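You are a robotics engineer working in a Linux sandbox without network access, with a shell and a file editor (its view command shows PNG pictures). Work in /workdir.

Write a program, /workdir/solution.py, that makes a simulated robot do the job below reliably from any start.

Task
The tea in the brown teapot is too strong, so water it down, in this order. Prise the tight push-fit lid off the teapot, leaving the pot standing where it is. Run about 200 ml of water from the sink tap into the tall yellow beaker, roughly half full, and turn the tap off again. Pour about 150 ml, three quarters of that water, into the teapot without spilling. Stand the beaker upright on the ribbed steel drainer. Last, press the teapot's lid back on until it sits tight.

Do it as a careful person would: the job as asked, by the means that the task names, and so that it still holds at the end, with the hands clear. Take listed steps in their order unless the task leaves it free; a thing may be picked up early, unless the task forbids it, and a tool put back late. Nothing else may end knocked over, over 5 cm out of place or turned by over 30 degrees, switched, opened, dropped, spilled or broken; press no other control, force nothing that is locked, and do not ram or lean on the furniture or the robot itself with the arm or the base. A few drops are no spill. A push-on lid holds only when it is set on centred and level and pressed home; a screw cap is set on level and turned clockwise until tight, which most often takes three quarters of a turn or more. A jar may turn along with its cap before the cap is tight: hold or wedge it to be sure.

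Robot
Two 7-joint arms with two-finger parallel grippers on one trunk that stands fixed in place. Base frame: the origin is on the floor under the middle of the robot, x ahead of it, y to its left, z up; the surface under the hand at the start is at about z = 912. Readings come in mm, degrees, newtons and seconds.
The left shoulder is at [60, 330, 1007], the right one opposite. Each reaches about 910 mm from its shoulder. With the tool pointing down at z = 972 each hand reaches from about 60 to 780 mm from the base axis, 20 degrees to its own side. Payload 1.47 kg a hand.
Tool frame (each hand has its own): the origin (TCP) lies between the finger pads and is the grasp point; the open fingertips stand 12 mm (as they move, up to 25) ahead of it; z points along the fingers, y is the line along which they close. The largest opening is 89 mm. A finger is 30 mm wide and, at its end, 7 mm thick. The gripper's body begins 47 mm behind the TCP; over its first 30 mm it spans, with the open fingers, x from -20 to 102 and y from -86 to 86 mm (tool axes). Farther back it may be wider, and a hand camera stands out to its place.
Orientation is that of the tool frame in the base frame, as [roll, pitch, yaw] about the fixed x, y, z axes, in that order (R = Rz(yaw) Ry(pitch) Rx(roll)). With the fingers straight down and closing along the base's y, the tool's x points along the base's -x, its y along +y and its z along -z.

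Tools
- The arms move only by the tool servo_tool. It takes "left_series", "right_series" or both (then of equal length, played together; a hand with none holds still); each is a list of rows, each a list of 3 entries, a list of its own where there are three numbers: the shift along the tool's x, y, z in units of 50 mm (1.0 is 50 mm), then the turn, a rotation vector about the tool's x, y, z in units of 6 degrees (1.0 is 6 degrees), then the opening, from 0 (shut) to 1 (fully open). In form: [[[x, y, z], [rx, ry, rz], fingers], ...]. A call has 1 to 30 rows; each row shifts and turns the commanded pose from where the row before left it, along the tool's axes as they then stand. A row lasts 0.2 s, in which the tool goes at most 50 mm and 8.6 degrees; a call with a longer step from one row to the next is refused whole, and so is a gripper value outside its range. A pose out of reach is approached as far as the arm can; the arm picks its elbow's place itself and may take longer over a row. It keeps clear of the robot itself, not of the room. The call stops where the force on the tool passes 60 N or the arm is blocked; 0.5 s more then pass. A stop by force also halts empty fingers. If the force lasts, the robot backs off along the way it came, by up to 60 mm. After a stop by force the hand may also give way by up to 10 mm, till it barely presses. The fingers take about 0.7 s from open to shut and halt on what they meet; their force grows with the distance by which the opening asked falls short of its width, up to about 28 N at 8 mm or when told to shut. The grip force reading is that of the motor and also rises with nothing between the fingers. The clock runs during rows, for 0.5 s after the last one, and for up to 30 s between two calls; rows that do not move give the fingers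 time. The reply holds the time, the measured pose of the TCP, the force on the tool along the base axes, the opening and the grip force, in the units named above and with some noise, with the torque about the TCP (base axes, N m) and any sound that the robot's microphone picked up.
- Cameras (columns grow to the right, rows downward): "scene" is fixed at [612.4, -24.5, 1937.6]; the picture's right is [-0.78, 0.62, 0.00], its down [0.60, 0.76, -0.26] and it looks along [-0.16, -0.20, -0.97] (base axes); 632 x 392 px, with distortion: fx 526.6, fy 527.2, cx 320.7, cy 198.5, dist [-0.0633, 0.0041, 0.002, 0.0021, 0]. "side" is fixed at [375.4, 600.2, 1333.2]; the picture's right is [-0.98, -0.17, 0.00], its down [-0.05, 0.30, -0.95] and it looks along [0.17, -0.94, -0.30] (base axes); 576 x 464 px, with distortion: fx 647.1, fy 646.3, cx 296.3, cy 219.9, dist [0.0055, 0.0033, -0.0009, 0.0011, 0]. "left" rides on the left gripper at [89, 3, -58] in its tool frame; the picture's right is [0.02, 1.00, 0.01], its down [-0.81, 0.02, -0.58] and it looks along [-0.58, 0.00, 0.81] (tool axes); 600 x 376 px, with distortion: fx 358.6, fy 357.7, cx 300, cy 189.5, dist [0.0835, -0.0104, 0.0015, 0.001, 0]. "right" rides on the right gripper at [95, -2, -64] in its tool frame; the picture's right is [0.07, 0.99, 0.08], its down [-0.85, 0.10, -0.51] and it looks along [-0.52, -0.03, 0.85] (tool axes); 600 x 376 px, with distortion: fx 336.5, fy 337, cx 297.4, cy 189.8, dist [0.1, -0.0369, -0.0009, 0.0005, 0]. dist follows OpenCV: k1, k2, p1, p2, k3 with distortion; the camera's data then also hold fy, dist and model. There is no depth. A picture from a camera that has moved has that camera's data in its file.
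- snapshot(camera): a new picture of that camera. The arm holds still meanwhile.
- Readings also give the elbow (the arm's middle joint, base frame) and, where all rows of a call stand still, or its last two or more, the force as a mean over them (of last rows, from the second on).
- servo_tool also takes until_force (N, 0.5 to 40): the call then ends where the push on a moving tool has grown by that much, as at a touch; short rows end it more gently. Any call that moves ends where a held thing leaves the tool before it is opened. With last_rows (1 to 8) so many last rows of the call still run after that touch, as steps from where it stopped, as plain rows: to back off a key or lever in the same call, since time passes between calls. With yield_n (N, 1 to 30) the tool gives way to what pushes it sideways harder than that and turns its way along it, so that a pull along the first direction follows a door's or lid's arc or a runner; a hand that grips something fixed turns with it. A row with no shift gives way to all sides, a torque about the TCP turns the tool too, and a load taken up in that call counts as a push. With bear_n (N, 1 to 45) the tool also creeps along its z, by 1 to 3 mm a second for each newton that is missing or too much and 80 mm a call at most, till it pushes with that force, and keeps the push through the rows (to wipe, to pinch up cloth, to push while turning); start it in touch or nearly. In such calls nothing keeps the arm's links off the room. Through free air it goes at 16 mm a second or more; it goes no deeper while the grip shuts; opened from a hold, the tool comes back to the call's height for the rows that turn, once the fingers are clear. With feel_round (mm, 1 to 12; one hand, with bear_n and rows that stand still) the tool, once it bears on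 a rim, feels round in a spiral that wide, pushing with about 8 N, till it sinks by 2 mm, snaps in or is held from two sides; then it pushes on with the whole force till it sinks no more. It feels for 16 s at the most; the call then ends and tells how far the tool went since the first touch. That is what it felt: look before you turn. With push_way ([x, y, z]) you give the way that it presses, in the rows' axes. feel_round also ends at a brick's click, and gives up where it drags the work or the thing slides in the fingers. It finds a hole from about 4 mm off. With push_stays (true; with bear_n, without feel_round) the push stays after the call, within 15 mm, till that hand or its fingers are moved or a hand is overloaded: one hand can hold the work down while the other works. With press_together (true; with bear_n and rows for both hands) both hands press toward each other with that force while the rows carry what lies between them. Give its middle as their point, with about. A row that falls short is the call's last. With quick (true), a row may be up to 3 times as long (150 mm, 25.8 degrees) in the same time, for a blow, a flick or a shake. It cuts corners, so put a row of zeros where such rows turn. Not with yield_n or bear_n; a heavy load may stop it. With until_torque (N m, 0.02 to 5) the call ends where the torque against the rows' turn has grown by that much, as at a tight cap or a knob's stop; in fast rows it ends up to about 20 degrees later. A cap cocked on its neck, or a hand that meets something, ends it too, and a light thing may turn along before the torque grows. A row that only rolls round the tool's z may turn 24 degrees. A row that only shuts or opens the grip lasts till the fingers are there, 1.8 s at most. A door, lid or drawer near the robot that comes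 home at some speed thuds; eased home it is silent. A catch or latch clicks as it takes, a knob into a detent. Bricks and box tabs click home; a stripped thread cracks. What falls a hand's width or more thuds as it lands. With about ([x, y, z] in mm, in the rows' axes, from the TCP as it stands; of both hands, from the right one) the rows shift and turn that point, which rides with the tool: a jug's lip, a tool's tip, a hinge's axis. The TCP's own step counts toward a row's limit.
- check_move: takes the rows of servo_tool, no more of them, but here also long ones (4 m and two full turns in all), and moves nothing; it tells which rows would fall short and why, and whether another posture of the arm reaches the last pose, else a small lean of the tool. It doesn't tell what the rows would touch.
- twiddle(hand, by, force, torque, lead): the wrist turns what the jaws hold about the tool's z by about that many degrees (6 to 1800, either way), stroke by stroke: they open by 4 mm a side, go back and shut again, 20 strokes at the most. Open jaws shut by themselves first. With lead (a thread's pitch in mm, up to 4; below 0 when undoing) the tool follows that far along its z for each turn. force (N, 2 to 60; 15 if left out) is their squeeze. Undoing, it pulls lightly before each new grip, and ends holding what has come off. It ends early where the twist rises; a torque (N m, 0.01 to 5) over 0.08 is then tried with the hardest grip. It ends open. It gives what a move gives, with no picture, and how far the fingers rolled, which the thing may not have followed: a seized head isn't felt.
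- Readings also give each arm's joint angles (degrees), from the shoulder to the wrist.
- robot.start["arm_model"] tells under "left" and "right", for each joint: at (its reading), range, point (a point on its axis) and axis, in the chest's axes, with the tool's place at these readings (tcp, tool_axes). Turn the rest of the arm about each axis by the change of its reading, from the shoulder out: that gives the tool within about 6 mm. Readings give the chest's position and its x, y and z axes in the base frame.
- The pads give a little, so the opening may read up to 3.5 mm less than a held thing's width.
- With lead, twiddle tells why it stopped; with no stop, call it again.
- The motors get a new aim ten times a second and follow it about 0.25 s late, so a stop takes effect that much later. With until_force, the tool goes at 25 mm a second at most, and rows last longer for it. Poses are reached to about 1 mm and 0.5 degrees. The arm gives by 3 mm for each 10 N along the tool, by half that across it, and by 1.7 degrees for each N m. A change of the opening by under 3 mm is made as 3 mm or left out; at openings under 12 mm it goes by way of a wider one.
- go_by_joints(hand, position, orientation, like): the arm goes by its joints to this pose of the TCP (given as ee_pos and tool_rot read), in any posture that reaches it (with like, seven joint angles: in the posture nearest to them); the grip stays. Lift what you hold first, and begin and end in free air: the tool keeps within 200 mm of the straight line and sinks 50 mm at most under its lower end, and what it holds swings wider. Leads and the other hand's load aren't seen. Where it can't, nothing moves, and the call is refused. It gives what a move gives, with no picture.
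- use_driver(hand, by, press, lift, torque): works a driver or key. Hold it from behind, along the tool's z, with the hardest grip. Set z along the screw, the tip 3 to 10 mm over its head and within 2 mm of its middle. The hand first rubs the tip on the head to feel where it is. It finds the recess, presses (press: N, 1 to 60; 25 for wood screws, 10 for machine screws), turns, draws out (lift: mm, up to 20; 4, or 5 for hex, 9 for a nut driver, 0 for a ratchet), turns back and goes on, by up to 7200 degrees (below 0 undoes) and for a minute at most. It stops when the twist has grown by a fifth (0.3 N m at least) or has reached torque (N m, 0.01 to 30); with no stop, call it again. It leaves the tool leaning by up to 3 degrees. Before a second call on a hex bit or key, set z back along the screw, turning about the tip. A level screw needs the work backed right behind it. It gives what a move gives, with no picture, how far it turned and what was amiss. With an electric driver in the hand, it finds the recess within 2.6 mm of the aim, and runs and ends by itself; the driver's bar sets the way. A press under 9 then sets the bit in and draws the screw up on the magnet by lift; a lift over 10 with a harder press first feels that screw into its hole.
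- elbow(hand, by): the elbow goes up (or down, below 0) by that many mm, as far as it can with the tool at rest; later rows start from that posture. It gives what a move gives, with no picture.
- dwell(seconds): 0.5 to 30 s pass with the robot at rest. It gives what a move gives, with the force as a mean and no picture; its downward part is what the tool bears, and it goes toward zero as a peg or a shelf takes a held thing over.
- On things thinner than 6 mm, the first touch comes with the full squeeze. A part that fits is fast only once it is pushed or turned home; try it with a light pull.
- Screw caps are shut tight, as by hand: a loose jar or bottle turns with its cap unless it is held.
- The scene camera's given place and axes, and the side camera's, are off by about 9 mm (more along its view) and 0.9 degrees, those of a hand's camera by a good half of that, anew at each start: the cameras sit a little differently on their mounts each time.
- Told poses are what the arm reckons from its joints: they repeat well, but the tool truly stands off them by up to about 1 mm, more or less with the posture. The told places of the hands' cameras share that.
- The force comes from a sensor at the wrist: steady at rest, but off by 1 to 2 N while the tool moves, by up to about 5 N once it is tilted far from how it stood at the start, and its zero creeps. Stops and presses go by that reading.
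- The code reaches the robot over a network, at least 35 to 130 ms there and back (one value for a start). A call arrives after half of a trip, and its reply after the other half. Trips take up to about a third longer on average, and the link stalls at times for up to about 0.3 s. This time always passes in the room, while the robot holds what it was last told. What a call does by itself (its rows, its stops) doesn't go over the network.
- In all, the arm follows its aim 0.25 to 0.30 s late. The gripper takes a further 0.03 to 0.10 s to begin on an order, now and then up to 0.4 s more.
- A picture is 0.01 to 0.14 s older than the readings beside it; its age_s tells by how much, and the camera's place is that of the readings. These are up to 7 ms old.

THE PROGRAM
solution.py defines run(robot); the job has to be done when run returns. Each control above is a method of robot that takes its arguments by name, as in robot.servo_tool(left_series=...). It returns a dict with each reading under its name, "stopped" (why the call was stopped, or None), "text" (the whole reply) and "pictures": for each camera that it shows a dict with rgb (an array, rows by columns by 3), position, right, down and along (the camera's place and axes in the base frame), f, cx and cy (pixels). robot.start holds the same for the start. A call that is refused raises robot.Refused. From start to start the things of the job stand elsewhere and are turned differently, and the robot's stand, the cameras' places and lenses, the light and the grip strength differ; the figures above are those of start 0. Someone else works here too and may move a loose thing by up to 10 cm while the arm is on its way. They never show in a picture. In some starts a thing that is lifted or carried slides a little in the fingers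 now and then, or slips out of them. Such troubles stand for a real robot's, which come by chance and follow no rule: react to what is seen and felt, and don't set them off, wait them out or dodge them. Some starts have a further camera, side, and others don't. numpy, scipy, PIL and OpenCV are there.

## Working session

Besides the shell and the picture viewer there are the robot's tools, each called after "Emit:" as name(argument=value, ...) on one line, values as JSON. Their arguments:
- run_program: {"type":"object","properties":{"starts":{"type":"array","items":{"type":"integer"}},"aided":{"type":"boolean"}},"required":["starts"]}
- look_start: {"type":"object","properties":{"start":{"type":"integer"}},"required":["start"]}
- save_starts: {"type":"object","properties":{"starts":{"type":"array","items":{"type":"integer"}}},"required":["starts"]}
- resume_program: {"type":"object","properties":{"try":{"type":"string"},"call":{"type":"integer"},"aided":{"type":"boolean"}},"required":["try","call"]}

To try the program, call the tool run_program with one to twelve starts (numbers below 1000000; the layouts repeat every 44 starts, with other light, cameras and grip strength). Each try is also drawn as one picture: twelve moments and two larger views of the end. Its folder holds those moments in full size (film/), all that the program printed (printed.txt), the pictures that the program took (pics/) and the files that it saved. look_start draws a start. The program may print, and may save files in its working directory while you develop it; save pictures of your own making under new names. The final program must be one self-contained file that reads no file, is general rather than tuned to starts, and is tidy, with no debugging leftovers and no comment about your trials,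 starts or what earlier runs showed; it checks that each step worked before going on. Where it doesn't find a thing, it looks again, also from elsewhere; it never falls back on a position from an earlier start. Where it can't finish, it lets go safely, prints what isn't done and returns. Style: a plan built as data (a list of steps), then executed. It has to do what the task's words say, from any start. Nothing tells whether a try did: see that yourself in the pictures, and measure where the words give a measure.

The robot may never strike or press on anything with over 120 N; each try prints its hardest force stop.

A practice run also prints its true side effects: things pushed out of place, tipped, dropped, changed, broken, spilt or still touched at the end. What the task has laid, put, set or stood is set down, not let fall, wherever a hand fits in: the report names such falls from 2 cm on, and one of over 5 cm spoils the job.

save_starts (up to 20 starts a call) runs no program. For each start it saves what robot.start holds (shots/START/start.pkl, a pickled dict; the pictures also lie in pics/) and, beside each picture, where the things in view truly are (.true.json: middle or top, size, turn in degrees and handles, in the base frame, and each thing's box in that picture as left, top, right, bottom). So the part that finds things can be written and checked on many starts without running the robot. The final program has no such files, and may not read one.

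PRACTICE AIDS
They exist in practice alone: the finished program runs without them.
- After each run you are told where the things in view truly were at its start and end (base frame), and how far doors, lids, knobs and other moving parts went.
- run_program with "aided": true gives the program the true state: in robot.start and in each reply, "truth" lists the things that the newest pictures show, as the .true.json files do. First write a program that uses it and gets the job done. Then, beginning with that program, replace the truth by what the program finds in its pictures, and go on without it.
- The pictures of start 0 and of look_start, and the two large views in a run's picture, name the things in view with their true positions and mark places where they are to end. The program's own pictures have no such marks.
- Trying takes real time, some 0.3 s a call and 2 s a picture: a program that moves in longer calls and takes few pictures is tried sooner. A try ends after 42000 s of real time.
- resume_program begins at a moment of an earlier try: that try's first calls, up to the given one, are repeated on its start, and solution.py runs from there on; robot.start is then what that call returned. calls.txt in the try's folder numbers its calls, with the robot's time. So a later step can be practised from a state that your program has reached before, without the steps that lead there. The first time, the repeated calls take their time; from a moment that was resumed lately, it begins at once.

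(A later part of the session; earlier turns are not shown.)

View /tmp/a.png

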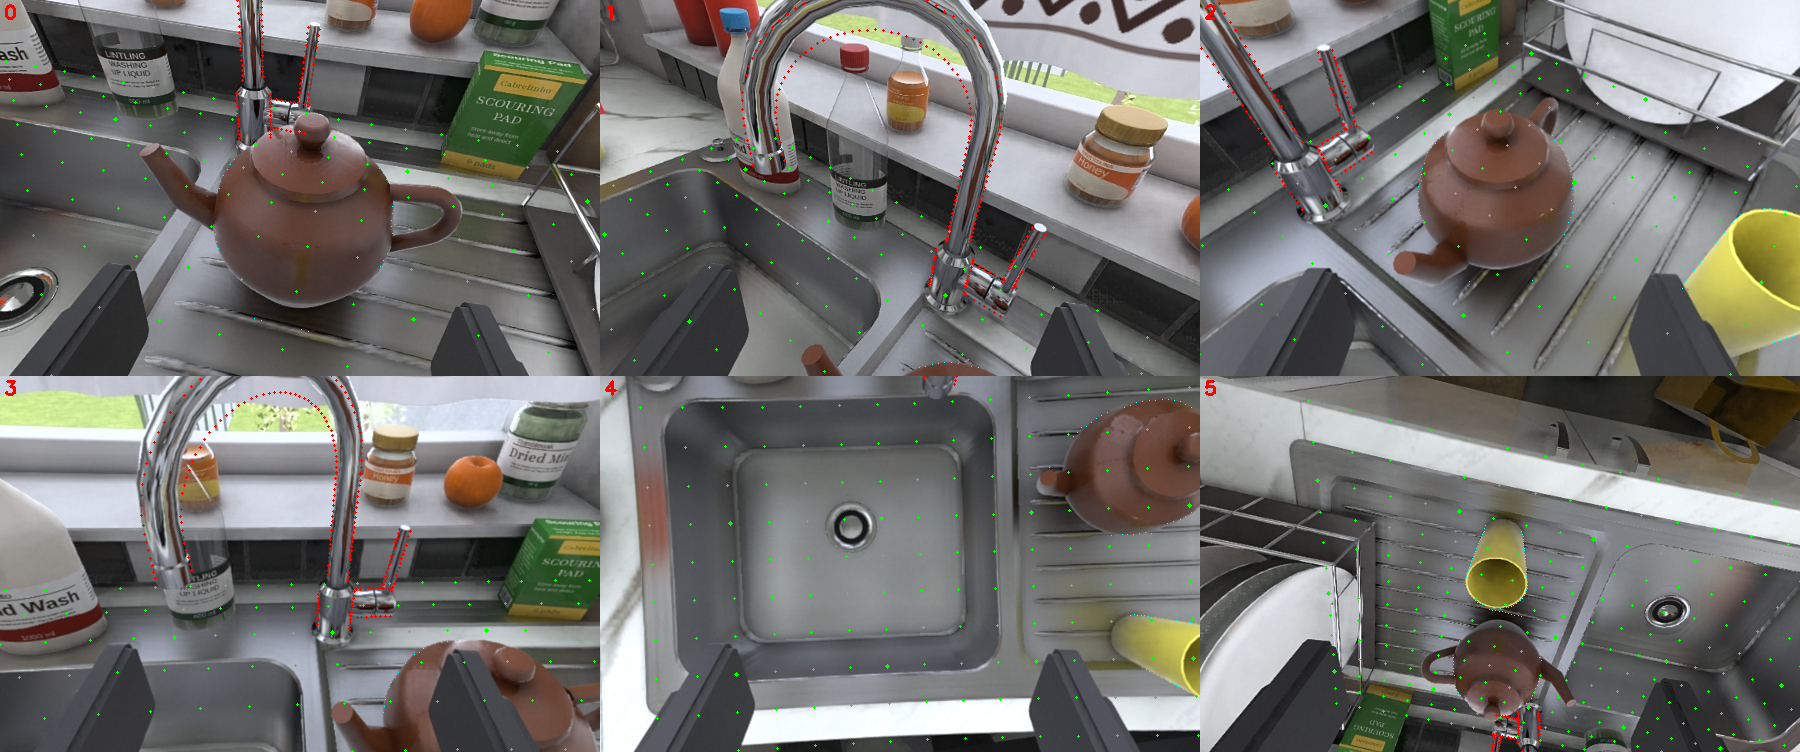

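```bash
cd /workdir && ls -la . src dev runs && cat src/a_base.py src/b_arm.py
```

```text
.:
total 40
drwxr-xr-x  8 agent agent 4096 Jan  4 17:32 .
drwxr-xr-x 22 root  root  4096 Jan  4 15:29 ..
drwxr-xr-x  2 agent agent 4096 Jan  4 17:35 dev
drwxr-xr-x  2 agent agent 4096 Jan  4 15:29 pics
drwxr-xr-x 14 agent agent 4096 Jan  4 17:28 runs
drwxr-xr-x 62 agent agent 4096 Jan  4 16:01 shots
-rw-r--r--  1 agent agent 6695 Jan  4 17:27 solution.py
drwxr-xr-x  2 agent agent 4096 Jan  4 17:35 src
drwxr-xr-x  3 agent agent 4096 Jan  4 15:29 start0

dev:
total 76
drwxr-xr-x 2 agent agent 4096 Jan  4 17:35 .
drwxr-xr-x 8 agent agent 4096 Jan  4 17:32 ..
-rw-r--r-- 1 agent agent  464 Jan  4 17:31 cal0.pkl
-rw-r--r-- 1 agent agent  498 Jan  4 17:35 cal0b.pkl
-rw-r--r-- 1 agent agent 1509 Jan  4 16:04 e1.py
-rw-r--r-- 1 agent agent 2151 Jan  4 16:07 e2.py
-rw-r--r-- 1 agent agent 1309 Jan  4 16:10 e3.py
-rw-r--r-- 1 agent agent 1023 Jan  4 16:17 e4.py
-rw-r--r-- 1 agent agent 1613 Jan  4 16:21 e5.py
-rw-r--r-- 1 agent agent 1260 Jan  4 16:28 e6.py
-rw-r--r-- 1 agent agent  621 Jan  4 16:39 e7.py
-rw-r--r-- 1 agent agent 1631 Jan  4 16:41 e8.py
-rw-r--r-- 1 agent agent 2258 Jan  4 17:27 e9.py
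-rw-r--r-- 1 agent agent 1315 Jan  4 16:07 kin0.py
-rw-r--r-- 1 agent agent 3122 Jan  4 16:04 lib0.py
-rw-r--r-- 1 agent agent  892 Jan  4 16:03 ls_truth.py
-rw-r--r-- 1 agent agent  659 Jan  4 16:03 mont.py
-rw-r--r-- 1 agent agent  487 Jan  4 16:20 show.py
-rw-r--r-- 1 agent agent 2615 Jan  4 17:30 vis0.py

runs:
total 56
drwxr-xr-x 14 agent agent 4096 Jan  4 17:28 .
drwxr-xr-x  8 agent agent 4096 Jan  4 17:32 ..
drwxr-xr-x  4 agent agent 4096 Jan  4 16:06 004_start0
drwxr-xr-x  4 agent agent 4096 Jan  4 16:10 005_start0
drwxr-xr-x  4 agent agent 4096 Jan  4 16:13 006_start0
drwxr-xr-x  4 agent agent 4096 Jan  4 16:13 006_start2
drwxr-xr-x  4 agent agent 4096 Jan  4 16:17 007_start2
drwxr-xr-x  4 agent agent 4096 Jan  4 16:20 008_start2
drwxr-xr-x  4 agent agent 4096 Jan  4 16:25 009_start2
drwxr-xr-x  4 agent agent 4096 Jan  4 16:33 010_start2
drwxr-xr-x  4 agent agent 4096 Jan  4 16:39 011_start2
drwxr-xr-x  4 agent agent 4096 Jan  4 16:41 012_start2
drwxr-xr-x  4 agent agent 4096 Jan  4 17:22 013_start2
drwxr-xr-x  4 agent agent 4096 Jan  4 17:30 014_start0

src:
total 32
drwxr-xr-x 2 agent agent 4096 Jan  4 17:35 .
drwxr-xr-x 8 agent agent 4096 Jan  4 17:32 ..
-rw-r--r-- 1 agent agent 2944 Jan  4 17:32 a_base.py
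-rw-r--r-- 1 agent agent 5281 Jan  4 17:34 b_arm.py
-rw-r--r-- 1 agent agent 2810 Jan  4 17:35 c_shapes.py
-rw-r--r-- 1 agent agent 4283 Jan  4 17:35 d_view.py
"""Water down the tea: lid off, fill the beaker at the tap, pour, beaker down, lid on.

Lengths are in mm, angles in degrees, forces in N and volumes in ml. The job is the
list PLAN at the end of this file.
"""
import itertools
import warnings
from dataclasses import dataclass, field, replace

import cv2
import numpy as np
from scipy import ndimage
from scipy.optimize import brentq, least_squares
from scipy.spatial.transform import Rotation

HANDS = ("left", "right")
UP = np.array([0.0, 0.0, 1.0])
FULL_OPENING = 89.0


class Failed(Exception):
    """A step did not work."""


# ---------------------------------------------------------------- geometry

def turn(vector):
    return Rotation.from_rotvec(np.radians(vector)).as_matrix()


def turn_vector(matrix):
    return np.degrees(Rotation.from_matrix(matrix).as_rotvec())


def pose(place, axes=None):
    result = np.eye(4)
    result[:3, 3] = place
    if axes is not None:
        result[:3, :3] = axes
    return result


def shifted(frame, by):
    return pose(by) @ frame


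def turned(frame, point, vector):
    axes = turn(vector)
    return pose(point - axes @ point, axes) @ frame


def carry(frame, points):
    return np.asarray(points, float) @ frame[:3, :3].T + frame[:3, 3]


def length(vectors):
    return np.sqrt(np.sum(np.square(vectors), axis=-1))


def unit(vectors):
    return vectors / np.maximum(length(vectors), 1e-9)[..., None]


def heading(azimuth):
    angle = np.radians(azimuth)
    return np.stack([np.cos(angle), np.sin(angle), 0 * angle], axis=-1)


def azimuth_of(vector):
    return np.degrees(np.arctan2(vector[1], vector[0]))


def aim(azimuth, pitch, roll=0.0):
    """Tool axes with the fingers along an azimuth, pitched down, and the camera on top."""
    level = np.array([[0.0, 0, 1], [0, -1, 0], [1, 0, 0]])
    return turn(UP * azimuth) @ turn([0, pitch, 0]) @ level @ turn(UP * roll)


def trace(frames, mm=20.0, degrees=5.0):
    """Poses along straight lines through the frames, without the first."""
    result = []
    for start, end in zip(frames, frames[1:]):
        shift = end[:3, 3] - start[:3, 3]
        twist = turn_vector(start[:3, :3].T @ end[:3, :3])
        count = int(np.ceil(max(length(shift) / mm, length(twist) / degrees, 1)))
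        parts = np.arange(1, count + 1) / count
        result += [pose(start[:3, 3] + part * shift, start[:3, :3] @ axes)
                   for part, axes in zip(parts, turn(np.outer(parts, twist)))]
    return result


def beads(knots, spacing):
    """Rows spaced evenly along a polyline; columns after the third go along with it."""
    knots = np.asarray(knots, float)
    run = np.r_[0, np.cumsum(length(np.diff(knots[:, :3], axis=0)))]
    at = np.linspace(0, run[-1], int(run[-1] / spacing) + 2)
    return np.column_stack([np.interp(at, run, column) for column in knots.T])


def carry_balls(frame, balls):
    return np.column_stack([carry(frame, balls[:, :3]), balls[:, 3]])


# ---------------------------------------------------------------- the arms

# Balls that fill each link: (joints that carry it, joint at its origin, joint whose axis runs
# along it, joint whose axis is its side), then rows of (across, side, along, radius).
LINK_BALLS = [
    ((1, 1, 0, 1), [(0, 0, -170, 55), (0, 0, -90, 52), (0, -5, 0, 60)]),
    ((2, 1, 2, 1), [(0, -68, 0, 55), (0, -65, 60, 48), (0, -32, 115, 48), (0, 0, 165, 48)]),
    ((3, 3, 2, 3), [(-45, 0, -80, 46), (-22, 0, -40, 48), (0, 0, 0, 54)]),
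    ((4, 3, 4, 3), [(0, 58, 0, 50), (-35, 62, 35, 45), (-68, 50, 75, 44),
                    (-77, 22, 120, 44), (-77, 0, 160, 45)]),
    ((5, 4, 4, 5), [(0, 0, -150, 44), (0, 20, -118, 40), (0, 52, -88, 35), (0, 70, -48, 37),
                    (0, 64, 0, 45)]),
    ((6, 5, 6, 5), [(0, 0, 0, 50), (-38, 0, 0, 48), (-76, 0, 0, 47), (-42, 0, 32, 42),
                    (-76, 0, 45, 41)]),
]
PALM_BALLS = [(0, 0, -170, 41), (0, 42, -170, 14), (0, 16, -132, 40), (0, -16, -132, 40),
              (0, 22, -98, 34), (0, -22, -98, 34), (0, 28, -66, 27), (0, -28, -66, 27),
              (0, 0, -72, 27), (-42, 0, -112, 22), (-42, 0, -92, 22), (58, 0, -110, 16)]
# One finger's balls, shut and fully open.
FINGER_BALLS = np.array([
    [(8, 3, 17, 8), (-8, 3, 17, 8), (8, 6, 2, 9), (-8, 6, 2, 9), (0, 12, -20, 17),
     (0, 40, -50, 14)],
    [(8, 48, 5, 8), (-8, 48, 5, 8), (8, 51, -10, 9), (-8, 51, -10, 9), (0, 56, -34, 17),
     (0, 74, -66, 14)]], float)


class Arm:
    """Kinematics and bulk of one arm, for whole batches of postures."""

    def __init__(self, model, chest, camera):
        self.zero = np.array(model["at"])
        self.low, self.high = np.array(model["range"]).T
        self.points = carry(chest, model["point"])
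        self.axes = unit(np.array(model["axis"]) @ chest[:3, :3].T)
        self.tool = chest @ pose(model["tcp"], turn(turn_vector(np.array(model["tool_axes"]).T)))
        self.shoulder = self.points[0]
        self.camera = camera
        self.cross = np.array([np.cross(np.eye(3), axis) for axis in self.axes])
        outward = np.sign(self.axes[0, 2])
        carriers, balls = [], []
        for (carrier, origin, along, side), rows in LINK_BALLS:
            along, side = outward * self.axes[along], self.axes[side]
            frame = pose(self.points[origin], np.column_stack([np.cross(side, along), -outward * side, along]))
            balls.append(carry_balls(frame, np.array(rows, float)))
            carriers += [carrier] * len(rows)
        self.link_balls, self.carriers = np.vstack(balls), np.array(carriers)

    def motions(self, joints):
        """How each link has moved from the model's posture: (postures, 8, 4, 4)."""
        angle = np.radians(joints - self.zero)[..., None, None]
        step = np.tile(np.eye(4), (len(joints), 7, 1, 1))
        step[..., :3, :3] += np.sin(angle) * self.cross + (1 - np.cos(angle)) * (self.cross @ self.cross)
        step[..., :3, 3] = self.points - (step[..., :3, :3] @ self.points[..., None])[..., 0]
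        chain = np.tile(np.eye(4), (len(joints), 8, 1, 1))
        for joint in range(7):
            chain[:, joint + 1] = chain[:, joint] @ step[:, joint]
        return chain

    def tools(self, joints):
        return self.motions(joints)[:, 7] @ self.tool

    def approach(self, joints, goals, rounds):
        """Move toward the goal poses by the least joint motion, as the servo does."""
        for _ in range(rounds):
            chain = self.motions(joints)
            tool = chain[:, 7] @ self.tool
            axes = (chain[:, :7, :3, :3] @ self.axes[..., None])[..., 0]
            points = (chain[:, :7, :3, :3] @ self.points[..., None])[..., 0] + chain[:, :7, :3, 3]
            rates = np.concatenate([np.cross(axes, tool[:, None, :3, 3] - points) / 1000, axes], axis=2)
            twist = turn_vector(goals[:, :3, :3] @ tool[:, :3, :3].transpose(0, 2, 1))
            error = np.hstack([(goals[:, :3, 3] - tool[:, :3, 3]) / 1000, np.radians(twist)])
            square = rates.transpose(0, 2, 1) @ rates + 2e-5 * np.eye(6)
            step = np.degrees(rates @ np.linalg.solve(square, error[..., None]))[..., 0]
            step /= np.maximum(np.abs(step).max(axis=1, keepdims=True) / 25, 1)
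            joints = np.clip(joints + step, self.low, self.high)
        return joints, length(error) * 1000

    def hand_balls(self, opening):
        """The gripper's balls in the tool frame; the first eight are the fingertips."""
        part = opening / FULL_OPENING
        finger = FINGER_BALLS[0] + (FINGER_BALLS[1] - FINGER_BALLS[0]) * [part, part, part ** 2, part]
        fingers = np.stack([finger, finger * [1, -1, 1, 1]], axis=1).reshape(-1, 4)
        return np.vstack([fingers, PALM_BALLS, np.r_[self.camera + [4, 0, -14], 25]])

    def balls(self, joints, hand_balls):
        """Centres (postures, balls, 3) and radii of the links' balls, then the hand's."""
        chain = self.motions(joints)
        frames = np.concatenate([chain, chain[:, 7:] @ self.tool], axis=1)
        frames = frames[:, np.r_[self.carriers, [8] * len(hand_balls)].astype(int)]
        balls = np.vstack([self.link_balls, hand_balls])
        return np.einsum("nbij,bj->nbi", frames[..., :3, :3], balls[:, :3]) + frames[..., :3, 3], balls[:, 3]
```

```bash
cd /workdir && cat src/c_shapes.py src/d_view.py; cat /tmp/t.py; cat dev/lib0.py dev/vis0.py dev/ls_truth.py dev/show.py
```

```text
# ---------------------------------------------------------------- the things' shapes

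# Profiles are (radius, height) in a frame at the middle of the thing's foot.
POT_PROFILE = np.array([(48, 0), (66, 22), (74.5, 52), (73, 80), (58, 105), (42, 120)], float)
LID_PROFILE = np.array([(43, 2), (43, 8), (10, 14)], float)
BEAKER_PROFILE = np.array([(28, 0), (36.5, 125)], float)
POT_HEIGHT, POT_MOUTH_RADIUS = 122.0, 38.0
LID_SEAT_HEIGHT, LID_RADIUS, KNOB_HEIGHT, KNOB_WIDTH = 119.0, 43.0, 25.0, 25.0
BEAKER_HEIGHT, BEAKER_RADIUS, BEAKER_WALL, BEAKER_FLOOR = 125.0, 36.5, 2.0, 5.0
# Tubes are rows of (x, y, z, radius). The pot's spout points along its x.
POT_SPOUT = [(75, 0, 55, 18), (98, 0, 68, 14), (116, 0, 112, 11)]
POT_HANDLE = [(-70, 0, 98, 8), (-100, 0, 100, 8), (-116, 0, 80, 8), (-112, 0, 55, 8), (-78, 0, 35, 8)]

# The sink's frame is at the tap's foot, with x toward the wall and y toward the bowl.
TAP_COLUMN = [(0, 0, 14, 20.5), (0, 0, 76, 20.5)]
TAP_RISER = [(0, 0, 92, 11.5), (0, 0, 219, 11.5)]
LEVER_HUB = [(0, -26, 54, 17), (0, -66, 54, 17)]
LEVER_ROD = [(0, -60, 75, 5.5), (0, -66, 156, 5.5)]
LEVER_PIVOT = np.array([0.0, -64.0, 54.0])
NECK_REACH, OUTLET_HEIGHT = 180.0, 183.0
TAP_NECK = [(90 - 90 * np.cos(a), 0, 219 + 90 * np.sin(a), 11.5) for a in np.linspace(0, np.pi, 19)]
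TAP_NECK += [(NECK_REACH, 0, OUTLET_HEIGHT + 4, 12.5)]


def ring(radius, height, count=48):
    return radius * heading(np.arange(count) * 360 / count) + height * UP


def lathe(profile, count=48):
    return np.vstack([ring(radius, height, count) for radius, height in profile])


def hull_outline(corners, eye, count=90):
    """Points and outward normals along the outline of a convex body seen from the eye."""
    middle = corners.mean(axis=0)
    ahead = unit(middle - eye)
    plane = np.linalg.svd(ahead[None])[2][1:]
    flat = (corners - eye) @ plane.T / ((corners - eye) @ ahead)[:, None]
    order = cv2.convexHull((flat * 1000).astype(np.float32), returnPoints=False)[:, 0]
    after = np.roll(order, -1)
    run = np.r_[0, np.cumsum(length(flat[after] - flat[order]))]
    part, side = np.modf(np.interp((np.arange(count) + 0.5) / count * run[-1], run, np.arange(len(run))))
    start, end = corners[order[side.astype(int)]], corners[after[side.astype(int)]]
    points = start + part[:, None] * (end - start)
    normals = unit(np.cross(end - start, points - eye))
    return points, normals * np.sign(np.sum(normals * (points - middle), axis=1))[:, None]


def tube_outline(tube, eye):
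    """Points along both edges of a tube seen from the eye, and the edges' directions."""
    along = unit(np.gradient(tube[:, :3], axis=0))
    out = unit(np.cross(along, tube[:, :3] - eye)) * tube[:, 3:]
    return np.concatenate([tube[:, :3] + out, tube[:, :3] - out], axis=-2), np.vstack([along, along])


# ---------------------------------------------------------------- seeing

MOUNT_DOUBT = np.array([5, 5, 9, 0.55, 0.55, 0.55])
OUTLINES = {"pot": (lathe(POT_PROFILE), "brown"), "lid": (lathe(LID_PROFILE), "brown"),
            "beaker": (lathe(BEAKER_PROFILE), "yellow")}


def nudged(frame, change):
    return frame @ pose(change[:3], turn(change[3:]))


class Camera:
    """A camera's colour cast, and how far it sits from where it is said to be."""

    def __init__(self, name, picture):
        self.name = name
        self.mount = np.zeros(6)
        pixels = picture["rgb"].reshape(-1, 3).astype(float)
        pixels = pixels[(pixels.min(axis=1) > 40) & (pixels.max(axis=1) < 240)]
        self.cast = np.median(pixels / pixels.mean(axis=1, keepdims=True), axis=0)


class View:
    """One picture, with maps of its colours and of what the robot's own bulk hides."""

    def __init__(self, camera, picture):
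        self.camera, self.picture = camera, picture
        axes = np.column_stack([picture[key] for key in ("right", "down", "along")])
        self.told = pose(picture["position"], turn(turn_vector(axes)))
        self.focal = np.array([picture["f"], picture.get("fy", picture["f"])])
        self.centre = np.array([picture["cx"], picture["cy"]])
        self.lens = np.array(picture.get("dist", np.zeros(5)), float)
        self.rgb = cv2.GaussianBlur((picture["rgb"] / camera.cast).astype(np.float32), (0, 0), 0.7)
        red, green, blue = self.rgb.transpose(2, 0, 1)
        total = red + green + blue + 30
        self.colours = {
            "brown": np.clip((red - green - np.maximum(green - blue - 0.12 * total, 0)) / total / 0.08, 0, 1),
            "yellow": np.clip((np.minimum(red, green) - blue - 1.5 * np.abs(red - green)) / total / 0.12, 0, 1)}
        self.open = np.ones(red.shape, np.float32)

    def frame(self, mount=None):
        return nudged(self.told, self.camera.mount if mount is None else mount)

    def eye(self):
        return self.frame()[:3, 3]

    def pixels(self, points, mount=None):
        frame = self.frame(mount)
        local = (points - frame[:3, 3]) @ frame[:3, :3]
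        flat = np.clip(local[..., :2] / np.maximum(local[..., 2:], 1e-3), -4, 4)
        x, y = flat[..., 0], flat[..., 1]
        k1, k2, p1, p2, k3 = self.lens
        r2 = np.minimum(x * x + y * y, 1.3)
        gain = 1 + r2 * (k1 + r2 * (k2 + r2 * k3))
        bent = np.stack([x * gain + 2 * p1 * x * y + p2 * (r2 + 2 * x * x),
                         y * gain + 2 * p2 * x * y + p1 * (r2 + 2 * y * y)], axis=-1)
        return bent * self.focal + self.centre

    def rays(self, pixels):
        flat = cv2.undistortPoints(((pixels - self.centre) / self.focal)[:, None], np.eye(3), self.lens)[:, 0]
        return unit(np.column_stack([flat, np.ones(len(flat))])) @ self.frame()[:3, :3].T

    def sample(self, image, pixels):
        return ndimage.map_coordinates(image, [pixels[..., 1], pixels[..., 0]], order=1, cval=0.0)

    def edges(self, colour, points, normals, reach):
        """Where the colour ends, within reach (pixels) of each point along its normal.

        Gives the pixels, the normals in the picture, which points are in sight and which found an edge.
        """
        start = self.pixels(points)
        across = unit(self.pixels(points + 0.5 * normals) - start)
        steps = np.arange(-reach - 3, reach + 3.1, 0.5)
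        lines = start[:, None] + steps[:, None] * across[:, None]
        shade = np.stack([self.sample(self.rgb[..., band], lines) for band in range(3)], axis=-1)
        slope = length(shade[:, 7:-5] - shade[:, 5:-7]) / (shade[:, 6:-6].mean(axis=-1) + 40)
        tint = self.sample(self.colours[colour], lines)
        strength = slope * np.clip(tint[:, :-12] - 1.5 * tint[:, 12:] - 0.15, 0, 0.3)
        best = strength[:, 1:-1].argmax(axis=1) + 1
        before, peak, after = (strength[np.arange(len(best)), best + side] for side in (-1, 0, 1))
        fine = np.clip((after - before) / np.maximum(2 * (2 * peak - before - after), 1e-9), -1, 1)
        sighted = self.sample(self.open, lines).min(axis=1) > 0.5
        found = sighted & (peak > 0.008) & (peak >= np.maximum(before, after))
        return start + (steps[best + 6] + 0.5 * fine)[:, None] * across, across, sighted, found

exec(open('dev/vis0.py').read())
for f in 'a_base b_arm c_shapes d_view'.split(): exec(open(f'src/{f}.py').read())
log,shots=load('014'); l2,s2=load('005'); cal=pickle.load(open('dev/cal0.pkl','rb')); l3,s3=load('004')
st=pickle.load(open('shots/0/start.pkl','rb'))
cams={h:Camera(h,st['pictures'][h]) for h in HANDS}
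for h in HANDS: cams[h].mount=cal[h].copy(); print(cams[h].cast)
V=[View(cams[s['cam']],s['pic']) for i,s in enumerate(shots+s2+s3[:3]) if s['cam'] in HANDS and i not in (17,20,21,23)]+[View(cams[h],st['pictures'][h]) for h in HANDS]
zs=np.array([0,10,22,37,52,66,80,93,105,120.])
x=np.r_[cal['left'],cal['right'],615,-186,404,-196,912,np.interp(zs,*POT_PROFILE.T[::-1])+np.r_[0,.5,0,.5,0,.5,0,.5,0,0],28,36.5,0,0]
def model(x,n,P):
    # P: (angle-unit xy, z)
    if n=='pot': return np.c_[P[:,:2]*np.interp(P[:,2],zs,x[17:27])[:,None],P[:,2]]+[x[12],x[13],x[16]]
    a=np.arctan2(P[:,1],P[:,0])
    return np.c_[P[:,:2]*(np.interp(P[:,2],[0,125],x[27:29])+x[29]*np.cos(2*a)+x[30]*np.sin(2*a))[:,None],P[:,2]]+[x[14],x[15],x[16]]
x0=x.copy()
for reach in (10,6,4,3,3,2.5):
    E=[]
    for h,m in zip(HANDS,(x[:6],x[6:12])): cams[h].mount=m
    for v in V:
        for n,o,prof in (('pot',[x[12],x[13],x[16]],np.c_[x[17:27],zs]),('beaker',[x[14],x[15],x[16]],np.c_[x[27:29],[0,125]])):
            P,N=hull_outline(lathe(prof),v.eye()-o); px,ac,sg,ok=v.edges(OUTLINES[n][1],P+o,N,reach)
            if n=='pot': ok&=P[:,2]<112
            if ok.sum()>5: E.append((v,n,np.c_[unit(P[ok,:2]),P[ok,2]],px[ok],ac[ok],sg.sum()))
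    def res(x): return np.concatenate([((v.pixels(model(x,n,P),x[:6] if v.camera.name=='left' else x[6:12])-px)*ac).sum(1) for v,n,P,px,ac,_ in E]+[(x-x0)*.3])
    x=least_squares(res,x,loss='cauchy',f_scale=reach/4).x; r=res(x); print(len(r),np.median(np.abs(r)))
print(x[:12],x[12:17],x[17:27],x[27:],sep='\n')
print([(V.index(v),n[0],len(P),int(sg),round(float(np.median(np.abs(((v.pixels(model(x,n,P))-px)*ac).sum(1)))),1)) for v,n,P,px,ac,sg in E])
cal['left'],cal['right']=x[:6],x[6:12]; pickle.dump(cal,open('dev/cal0b.pkl','wb'))
S=pose([790,-112,912],turn(UP*-7)); ims=[]
for i in (4,7,9,13,15,0):
    v=V[i]; im=v.picture['rgb'][...,::-1].copy()
    for vv,n,P,px,ac,_ in E:
        if vv is v:
            for p in px: im[int(round(p[1])),int(round(p[0]))]=(255,255,0)
    for t,F in ((TAP_COLUMN,S),(TAP_RISER,S),(LEVER_HUB,S),(LEVER_ROD,S),(TAP_NECK,S@pose(0,turn(UP*128)))):
        for p in v.pixels(tube_outline(carry_balls(F,beads(t,6)),v.eye())[0]): cv2.circle(im,(int(round(p[0])),int(round(p[1]))),1,(0,0,255),-1)
    for X in range(-500,101,50):
        for Y in range(-400,501,50):
            p=v.pixels(carry(S,[X,Y,3])); cv2.circle(im,(int(round(p[0])),int(round(p[1]))),2 if X%200==0 and Y%200==0 else 1,(0,255,0),-1)
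    ims.append(im)
montage(ims,3,'/tmp/a.png',600)
import numpy as np, pickle, time
from scipy.spatial.transform import Rotation as Rot
np.set_printoptions(precision=2,suppress=True,linewidth=200)
def pose(p,R):
    T=np.eye(4);T[:3,:3]=R;T[:3,3]=p;return T
def rv(v): return Rot.from_rotvec(np.radians(v)).as_matrix()
def aim(az,pitch,roll=0):
    """z points along azimuth az, pitch below horizontal; roll 0: x (camera) is up"""
    a,p=np.radians([az,pitch])
    z=np.array([np.cos(a)*np.cos(p),np.sin(a)*np.cos(p),-np.sin(p)])
    x=np.array([np.cos(a)*np.sin(p),np.sin(a)*np.sin(p),np.cos(p)])
    return np.c_[x,np.cross(z,x),z]@rv([0,0,roll])
class Bot:
    def __init__(s,robot):
        s.r=robot; s.last=dict(robot.start); s.open={h:min(1,s.last[h+'_grip_width']/88.8) for h in('left','right')}; s.log=[]; s.shots=[]
        s.truth={}
        s.note(robot.start,'start')
    def note(s,rep,tag):
        s.last.update({k:v for k,v in rep.items()}); s.rep=rep
        for t in rep.get('truth') or []: s.truth[t['name']]=t
        s.log.append((tag,{k:v for k,v in rep.items() if k!='pictures'}))
        return rep
    def T(s,h): return pose(s.last[h+'_ee_pos'],Rot.from_euler('xyz',s.last[h+'_tool_rot'],degrees=True).as_matrix())
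    def rows(s,T0,Ts,op):
        out=[]
        for T in Ts:
            D=np.linalg.inv(T0)@T; T0=T
            out.append([(D[:3,3]/50).tolist(),(np.degrees(Rot.from_matrix(D[:3,:3]).as_rotvec())/6).tolist(),float(op)])
        return out
    def line(s,A,B,mm=45,deg=8):
        w=Rot.from_matrix(A[:3,:3].T@B[:3,:3]).as_rotvec()
        n=max(1,int(np.ceil(max(np.linalg.norm(B[:3,3]-A[:3,3])/mm,np.degrees(np.linalg.norm(w))/deg))))
        return [pose(A[:3,3]+(B[:3,3]-A[:3,3])*k/n,A[:3,:3]@Rot.from_rotvec(w*k/n).as_matrix()) for k in range(1,n+1)]
    def move(s,h,p=None,R=None,op=None,mm=45,deg=8,still=0,**kw):
        A=s.T(h); B=pose(A[:3,3] if p is None else p,A[:3,:3] if R is None else R)
        if op is not None: s.open[h]=op
        rows=s.rows(A,s.line(A,B,mm,deg)+[B]*still,s.open[h])
        for i in range(0,len(rows),30):
            rep=s.note(s.r.servo_tool(**{h+'_series':rows[i:i+30]},**kw),('move',h,B))
            if rep['stopped']: break
        E=s.T(h)
        print('move',h,B[:3,3],'err',E[:3,3]-B[:3,3],round(np.degrees(Rot.from_matrix(E[:3,:3].T@B[:3,:3]).magnitude()),2),'q',rep[h+'_joint angles'],'F',rep[h+'_contact_force'],'w',rep[h+'_grip_width'],rep['stopped'],'t',rep['t'])
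        return rep
    def grip(s,h,op,**kw):
        s.open[h]=op
        rep=s.note(s.r.servo_tool(**{h+'_series':[[[0,0,0],[0,0,0],op]]*3},**kw),('grip',h,op))
        print('grip',h,rep[h+'_ee_pos'],rep[h+'_grip_width'],rep[h+'_grasp_force'],rep[h+'_contact_force'],rep['stopped'])
        return rep
    def snap(s,c):
        rep=s.note(s.r.snapshot(camera=c),('snap',c))
        s.shots.append(dict(cam=c,pic=rep['pictures'][c],TL=s.T('left'),TR=s.T('right'),wl=s.last['left_grip_width'],wr=s.last['right_grip_width'],ql=s.last['left_joint angles'],qr=s.last['right_joint angles'],truth=rep.get('truth')))
        return rep
    def save(s):
        pickle.dump((s.log,s.shots),open('data.pkl','wb'))
exec(open('/workdir/dev/lib0.py').read());exec(open('/workdir/dev/kin0.py').read())
import cv2,sys,glob
sys.path.insert(0,'/workdir/dev')
from mont import montage
from scipy.optimize import least_squares
class Cam:
    def __init__(s,pic,fix=np.zeros(6)):
        s.pic=pic; R=Rot.from_matrix(np.c_[pic['right'],pic['down'],pic['along']]).as_matrix()
        s.p=pic['position']+R@fix[:3]; s.R=R@rv(fix[3:]); s.K=np.array([[pic['f'],0,pic['cx']],[0,pic['fy'],pic['cy']],[0,0,1.]]); s.d=np.array(pic['dist'],float)
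    def proj(s,P):
        c=(np.atleast_2d(P)-s.p)@s.R; x,y=(c[:,:2]/c[:,2:]).T; r=np.minimum(x*x+y*y,1.5); k1,k2,p1,p2,k3=s.d; g=1+k1*r+k2*r*r
        return np.c_[(x*g+2*p1*x*y+p2*(r+2*x*x))*s.K[0,0]+s.K[0,2],(y*g+p1*(r+2*y*y)+2*p2*x*y)*s.K[1,1]+s.K[1,2]]
    def ray(s,uv):
        n=cv2.undistortPoints(np.array(uv,float).reshape(-1,1,2),s.K,s.d)[:,0]; d=np.c_[n,np.ones(len(n))]@s.R.T
        return d/np.linalg.norm(d,axis=1)[:,None]
    def onz(s,uv,z):
        d=s.ray(uv); return s.p+d*((z-s.p[2])/d[:,2:])
def load(run): return pickle.load(open(glob.glob('/workdir/runs/'+run+'*')[0]+'/data.pkl','rb'))
def siftcal(shots,idx):
    sift=cv2.SIFT_create(contrastThreshold=.02,enable_precise_upscale=True); F={}
    for i in idx:
        g=cv2.cvtColor(shots[i]['pic']['rgb'],cv2.COLOR_RGB2GRAY); k,d=sift.detectAndCompute(g,None); F[i]=(np.array([x.pt for x in k]),d)
    M=[]
    def epi(a,b,u,v):
        r1,r2=a.ray(u),b.ray(v); t=b.p-a.p; t/=np.linalg.norm(t); n1=np.cross(t,r1);n2=np.cross(t,r2)
        return (n1*r2).sum(1)/np.sqrt((n1**2).sum(1)+(n2**2).sum(1))*350
    for i in idx:
        for j in idx:
            if j<=i or np.linalg.norm(shots[i]['pic']['position']-shots[j]['pic']['position'])<40: continue
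            m=[a for a,b in cv2.BFMatcher().knnMatch(F[i][1],F[j][1],2) if a.distance<.75*b.distance]
            if len(m)<5: continue
            u=F[i][0][[a.queryIdx for a in m]];v=F[j][0][[a.trainIdx for a in m]]
            ok=(np.abs(epi(Cam(shots[i]['pic']),Cam(shots[j]['pic']),u,v))<12)&(np.linalg.norm(u-v,axis=1)>3)
            if ok.sum()>4: M.append((i,j,u[ok],v[ok]))
    names=sorted({shots[i]['cam'] for i in idx})
    def res(x):
        C={i:Cam(shots[i]['pic'],x.reshape(-1,6)[names.index(shots[i]['cam'])]) for i in idx}
        return np.concatenate([epi(C[i],C[j],u,v) for i,j,u,v in M]+[x/np.tile([5,5,5,.5,.5,.5],len(names))*.3])
    x=np.zeros(6*len(names))
    for sc in(3,1,.5): x=least_squares(res,x,loss='cauchy',f_scale=sc).x
    r=res(x); print(len(r),np.median(np.abs(r)),(np.abs(r)<1).sum())
    return dict(zip(names,x.reshape(-1,6)))
import json,glob,pickle,sys,os
import numpy as np
def truth(s):
    T={}
    for f in glob.glob(f'/workdir/shots/{s}/pics/*.true.json'):
        for t in json.load(open(f))['things']: T[t['name']]=t
    return T
if __name__=='__main__':
  names={}
  for s in sorted(map(int,os.listdir('shots'))):
    T=truth(s); names.update(T)
    d=pickle.load(open(f'shots/{s}/start.pkl','rb'))
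    p=T.get('teapot',{});b=T.get('yellow beaker',{});l=T.get('teapot lid',{});sp=T.get('sink tap spout',{});dr=T.get('sink drainer',{})
    I=lambda v:[int(x) for x in v] if v else None
    print(s,'pot',I(p.get('centre')),I(p.get('size')),p.get('yaw'),'bk',I(b.get('centre')),I(b.get('size')),'dr',I(dr.get('top')),dr.get('yaw'),'sp',I(sp.get('pivot')),I(sp.get('handles',[None])[0]),sp.get('now'),'L',I(d['left_ee_pos']),'R',I(d['right_ee_pos']), 'side' in d['pictures'])
  for n in names.values(): print(n)
import sys,pickle;sys.path.insert(0,'/workdir/dev')
from mont import *
import glob
run=glob.glob('/workdir/runs/'+sys.argv[1]+'*')[0]
log,shots=pickle.load(open(run+'/data.pkl','rb'))
idx=eval(sys.argv[2]) if len(sys.argv)>2 else range(len(shots))
cols=int(sys.argv[3]) if len(sys.argv)>3 else 4
w=int(sys.argv[4]) if len(sys.argv)>4 else 450
print([(i,s['cam']) for i,s in enumerate(shots)])
montage([shots[i]['pic']['rgb'][...,::-1].copy() for i in idx],cols,'/tmp/a.png',w,list(idx))
```

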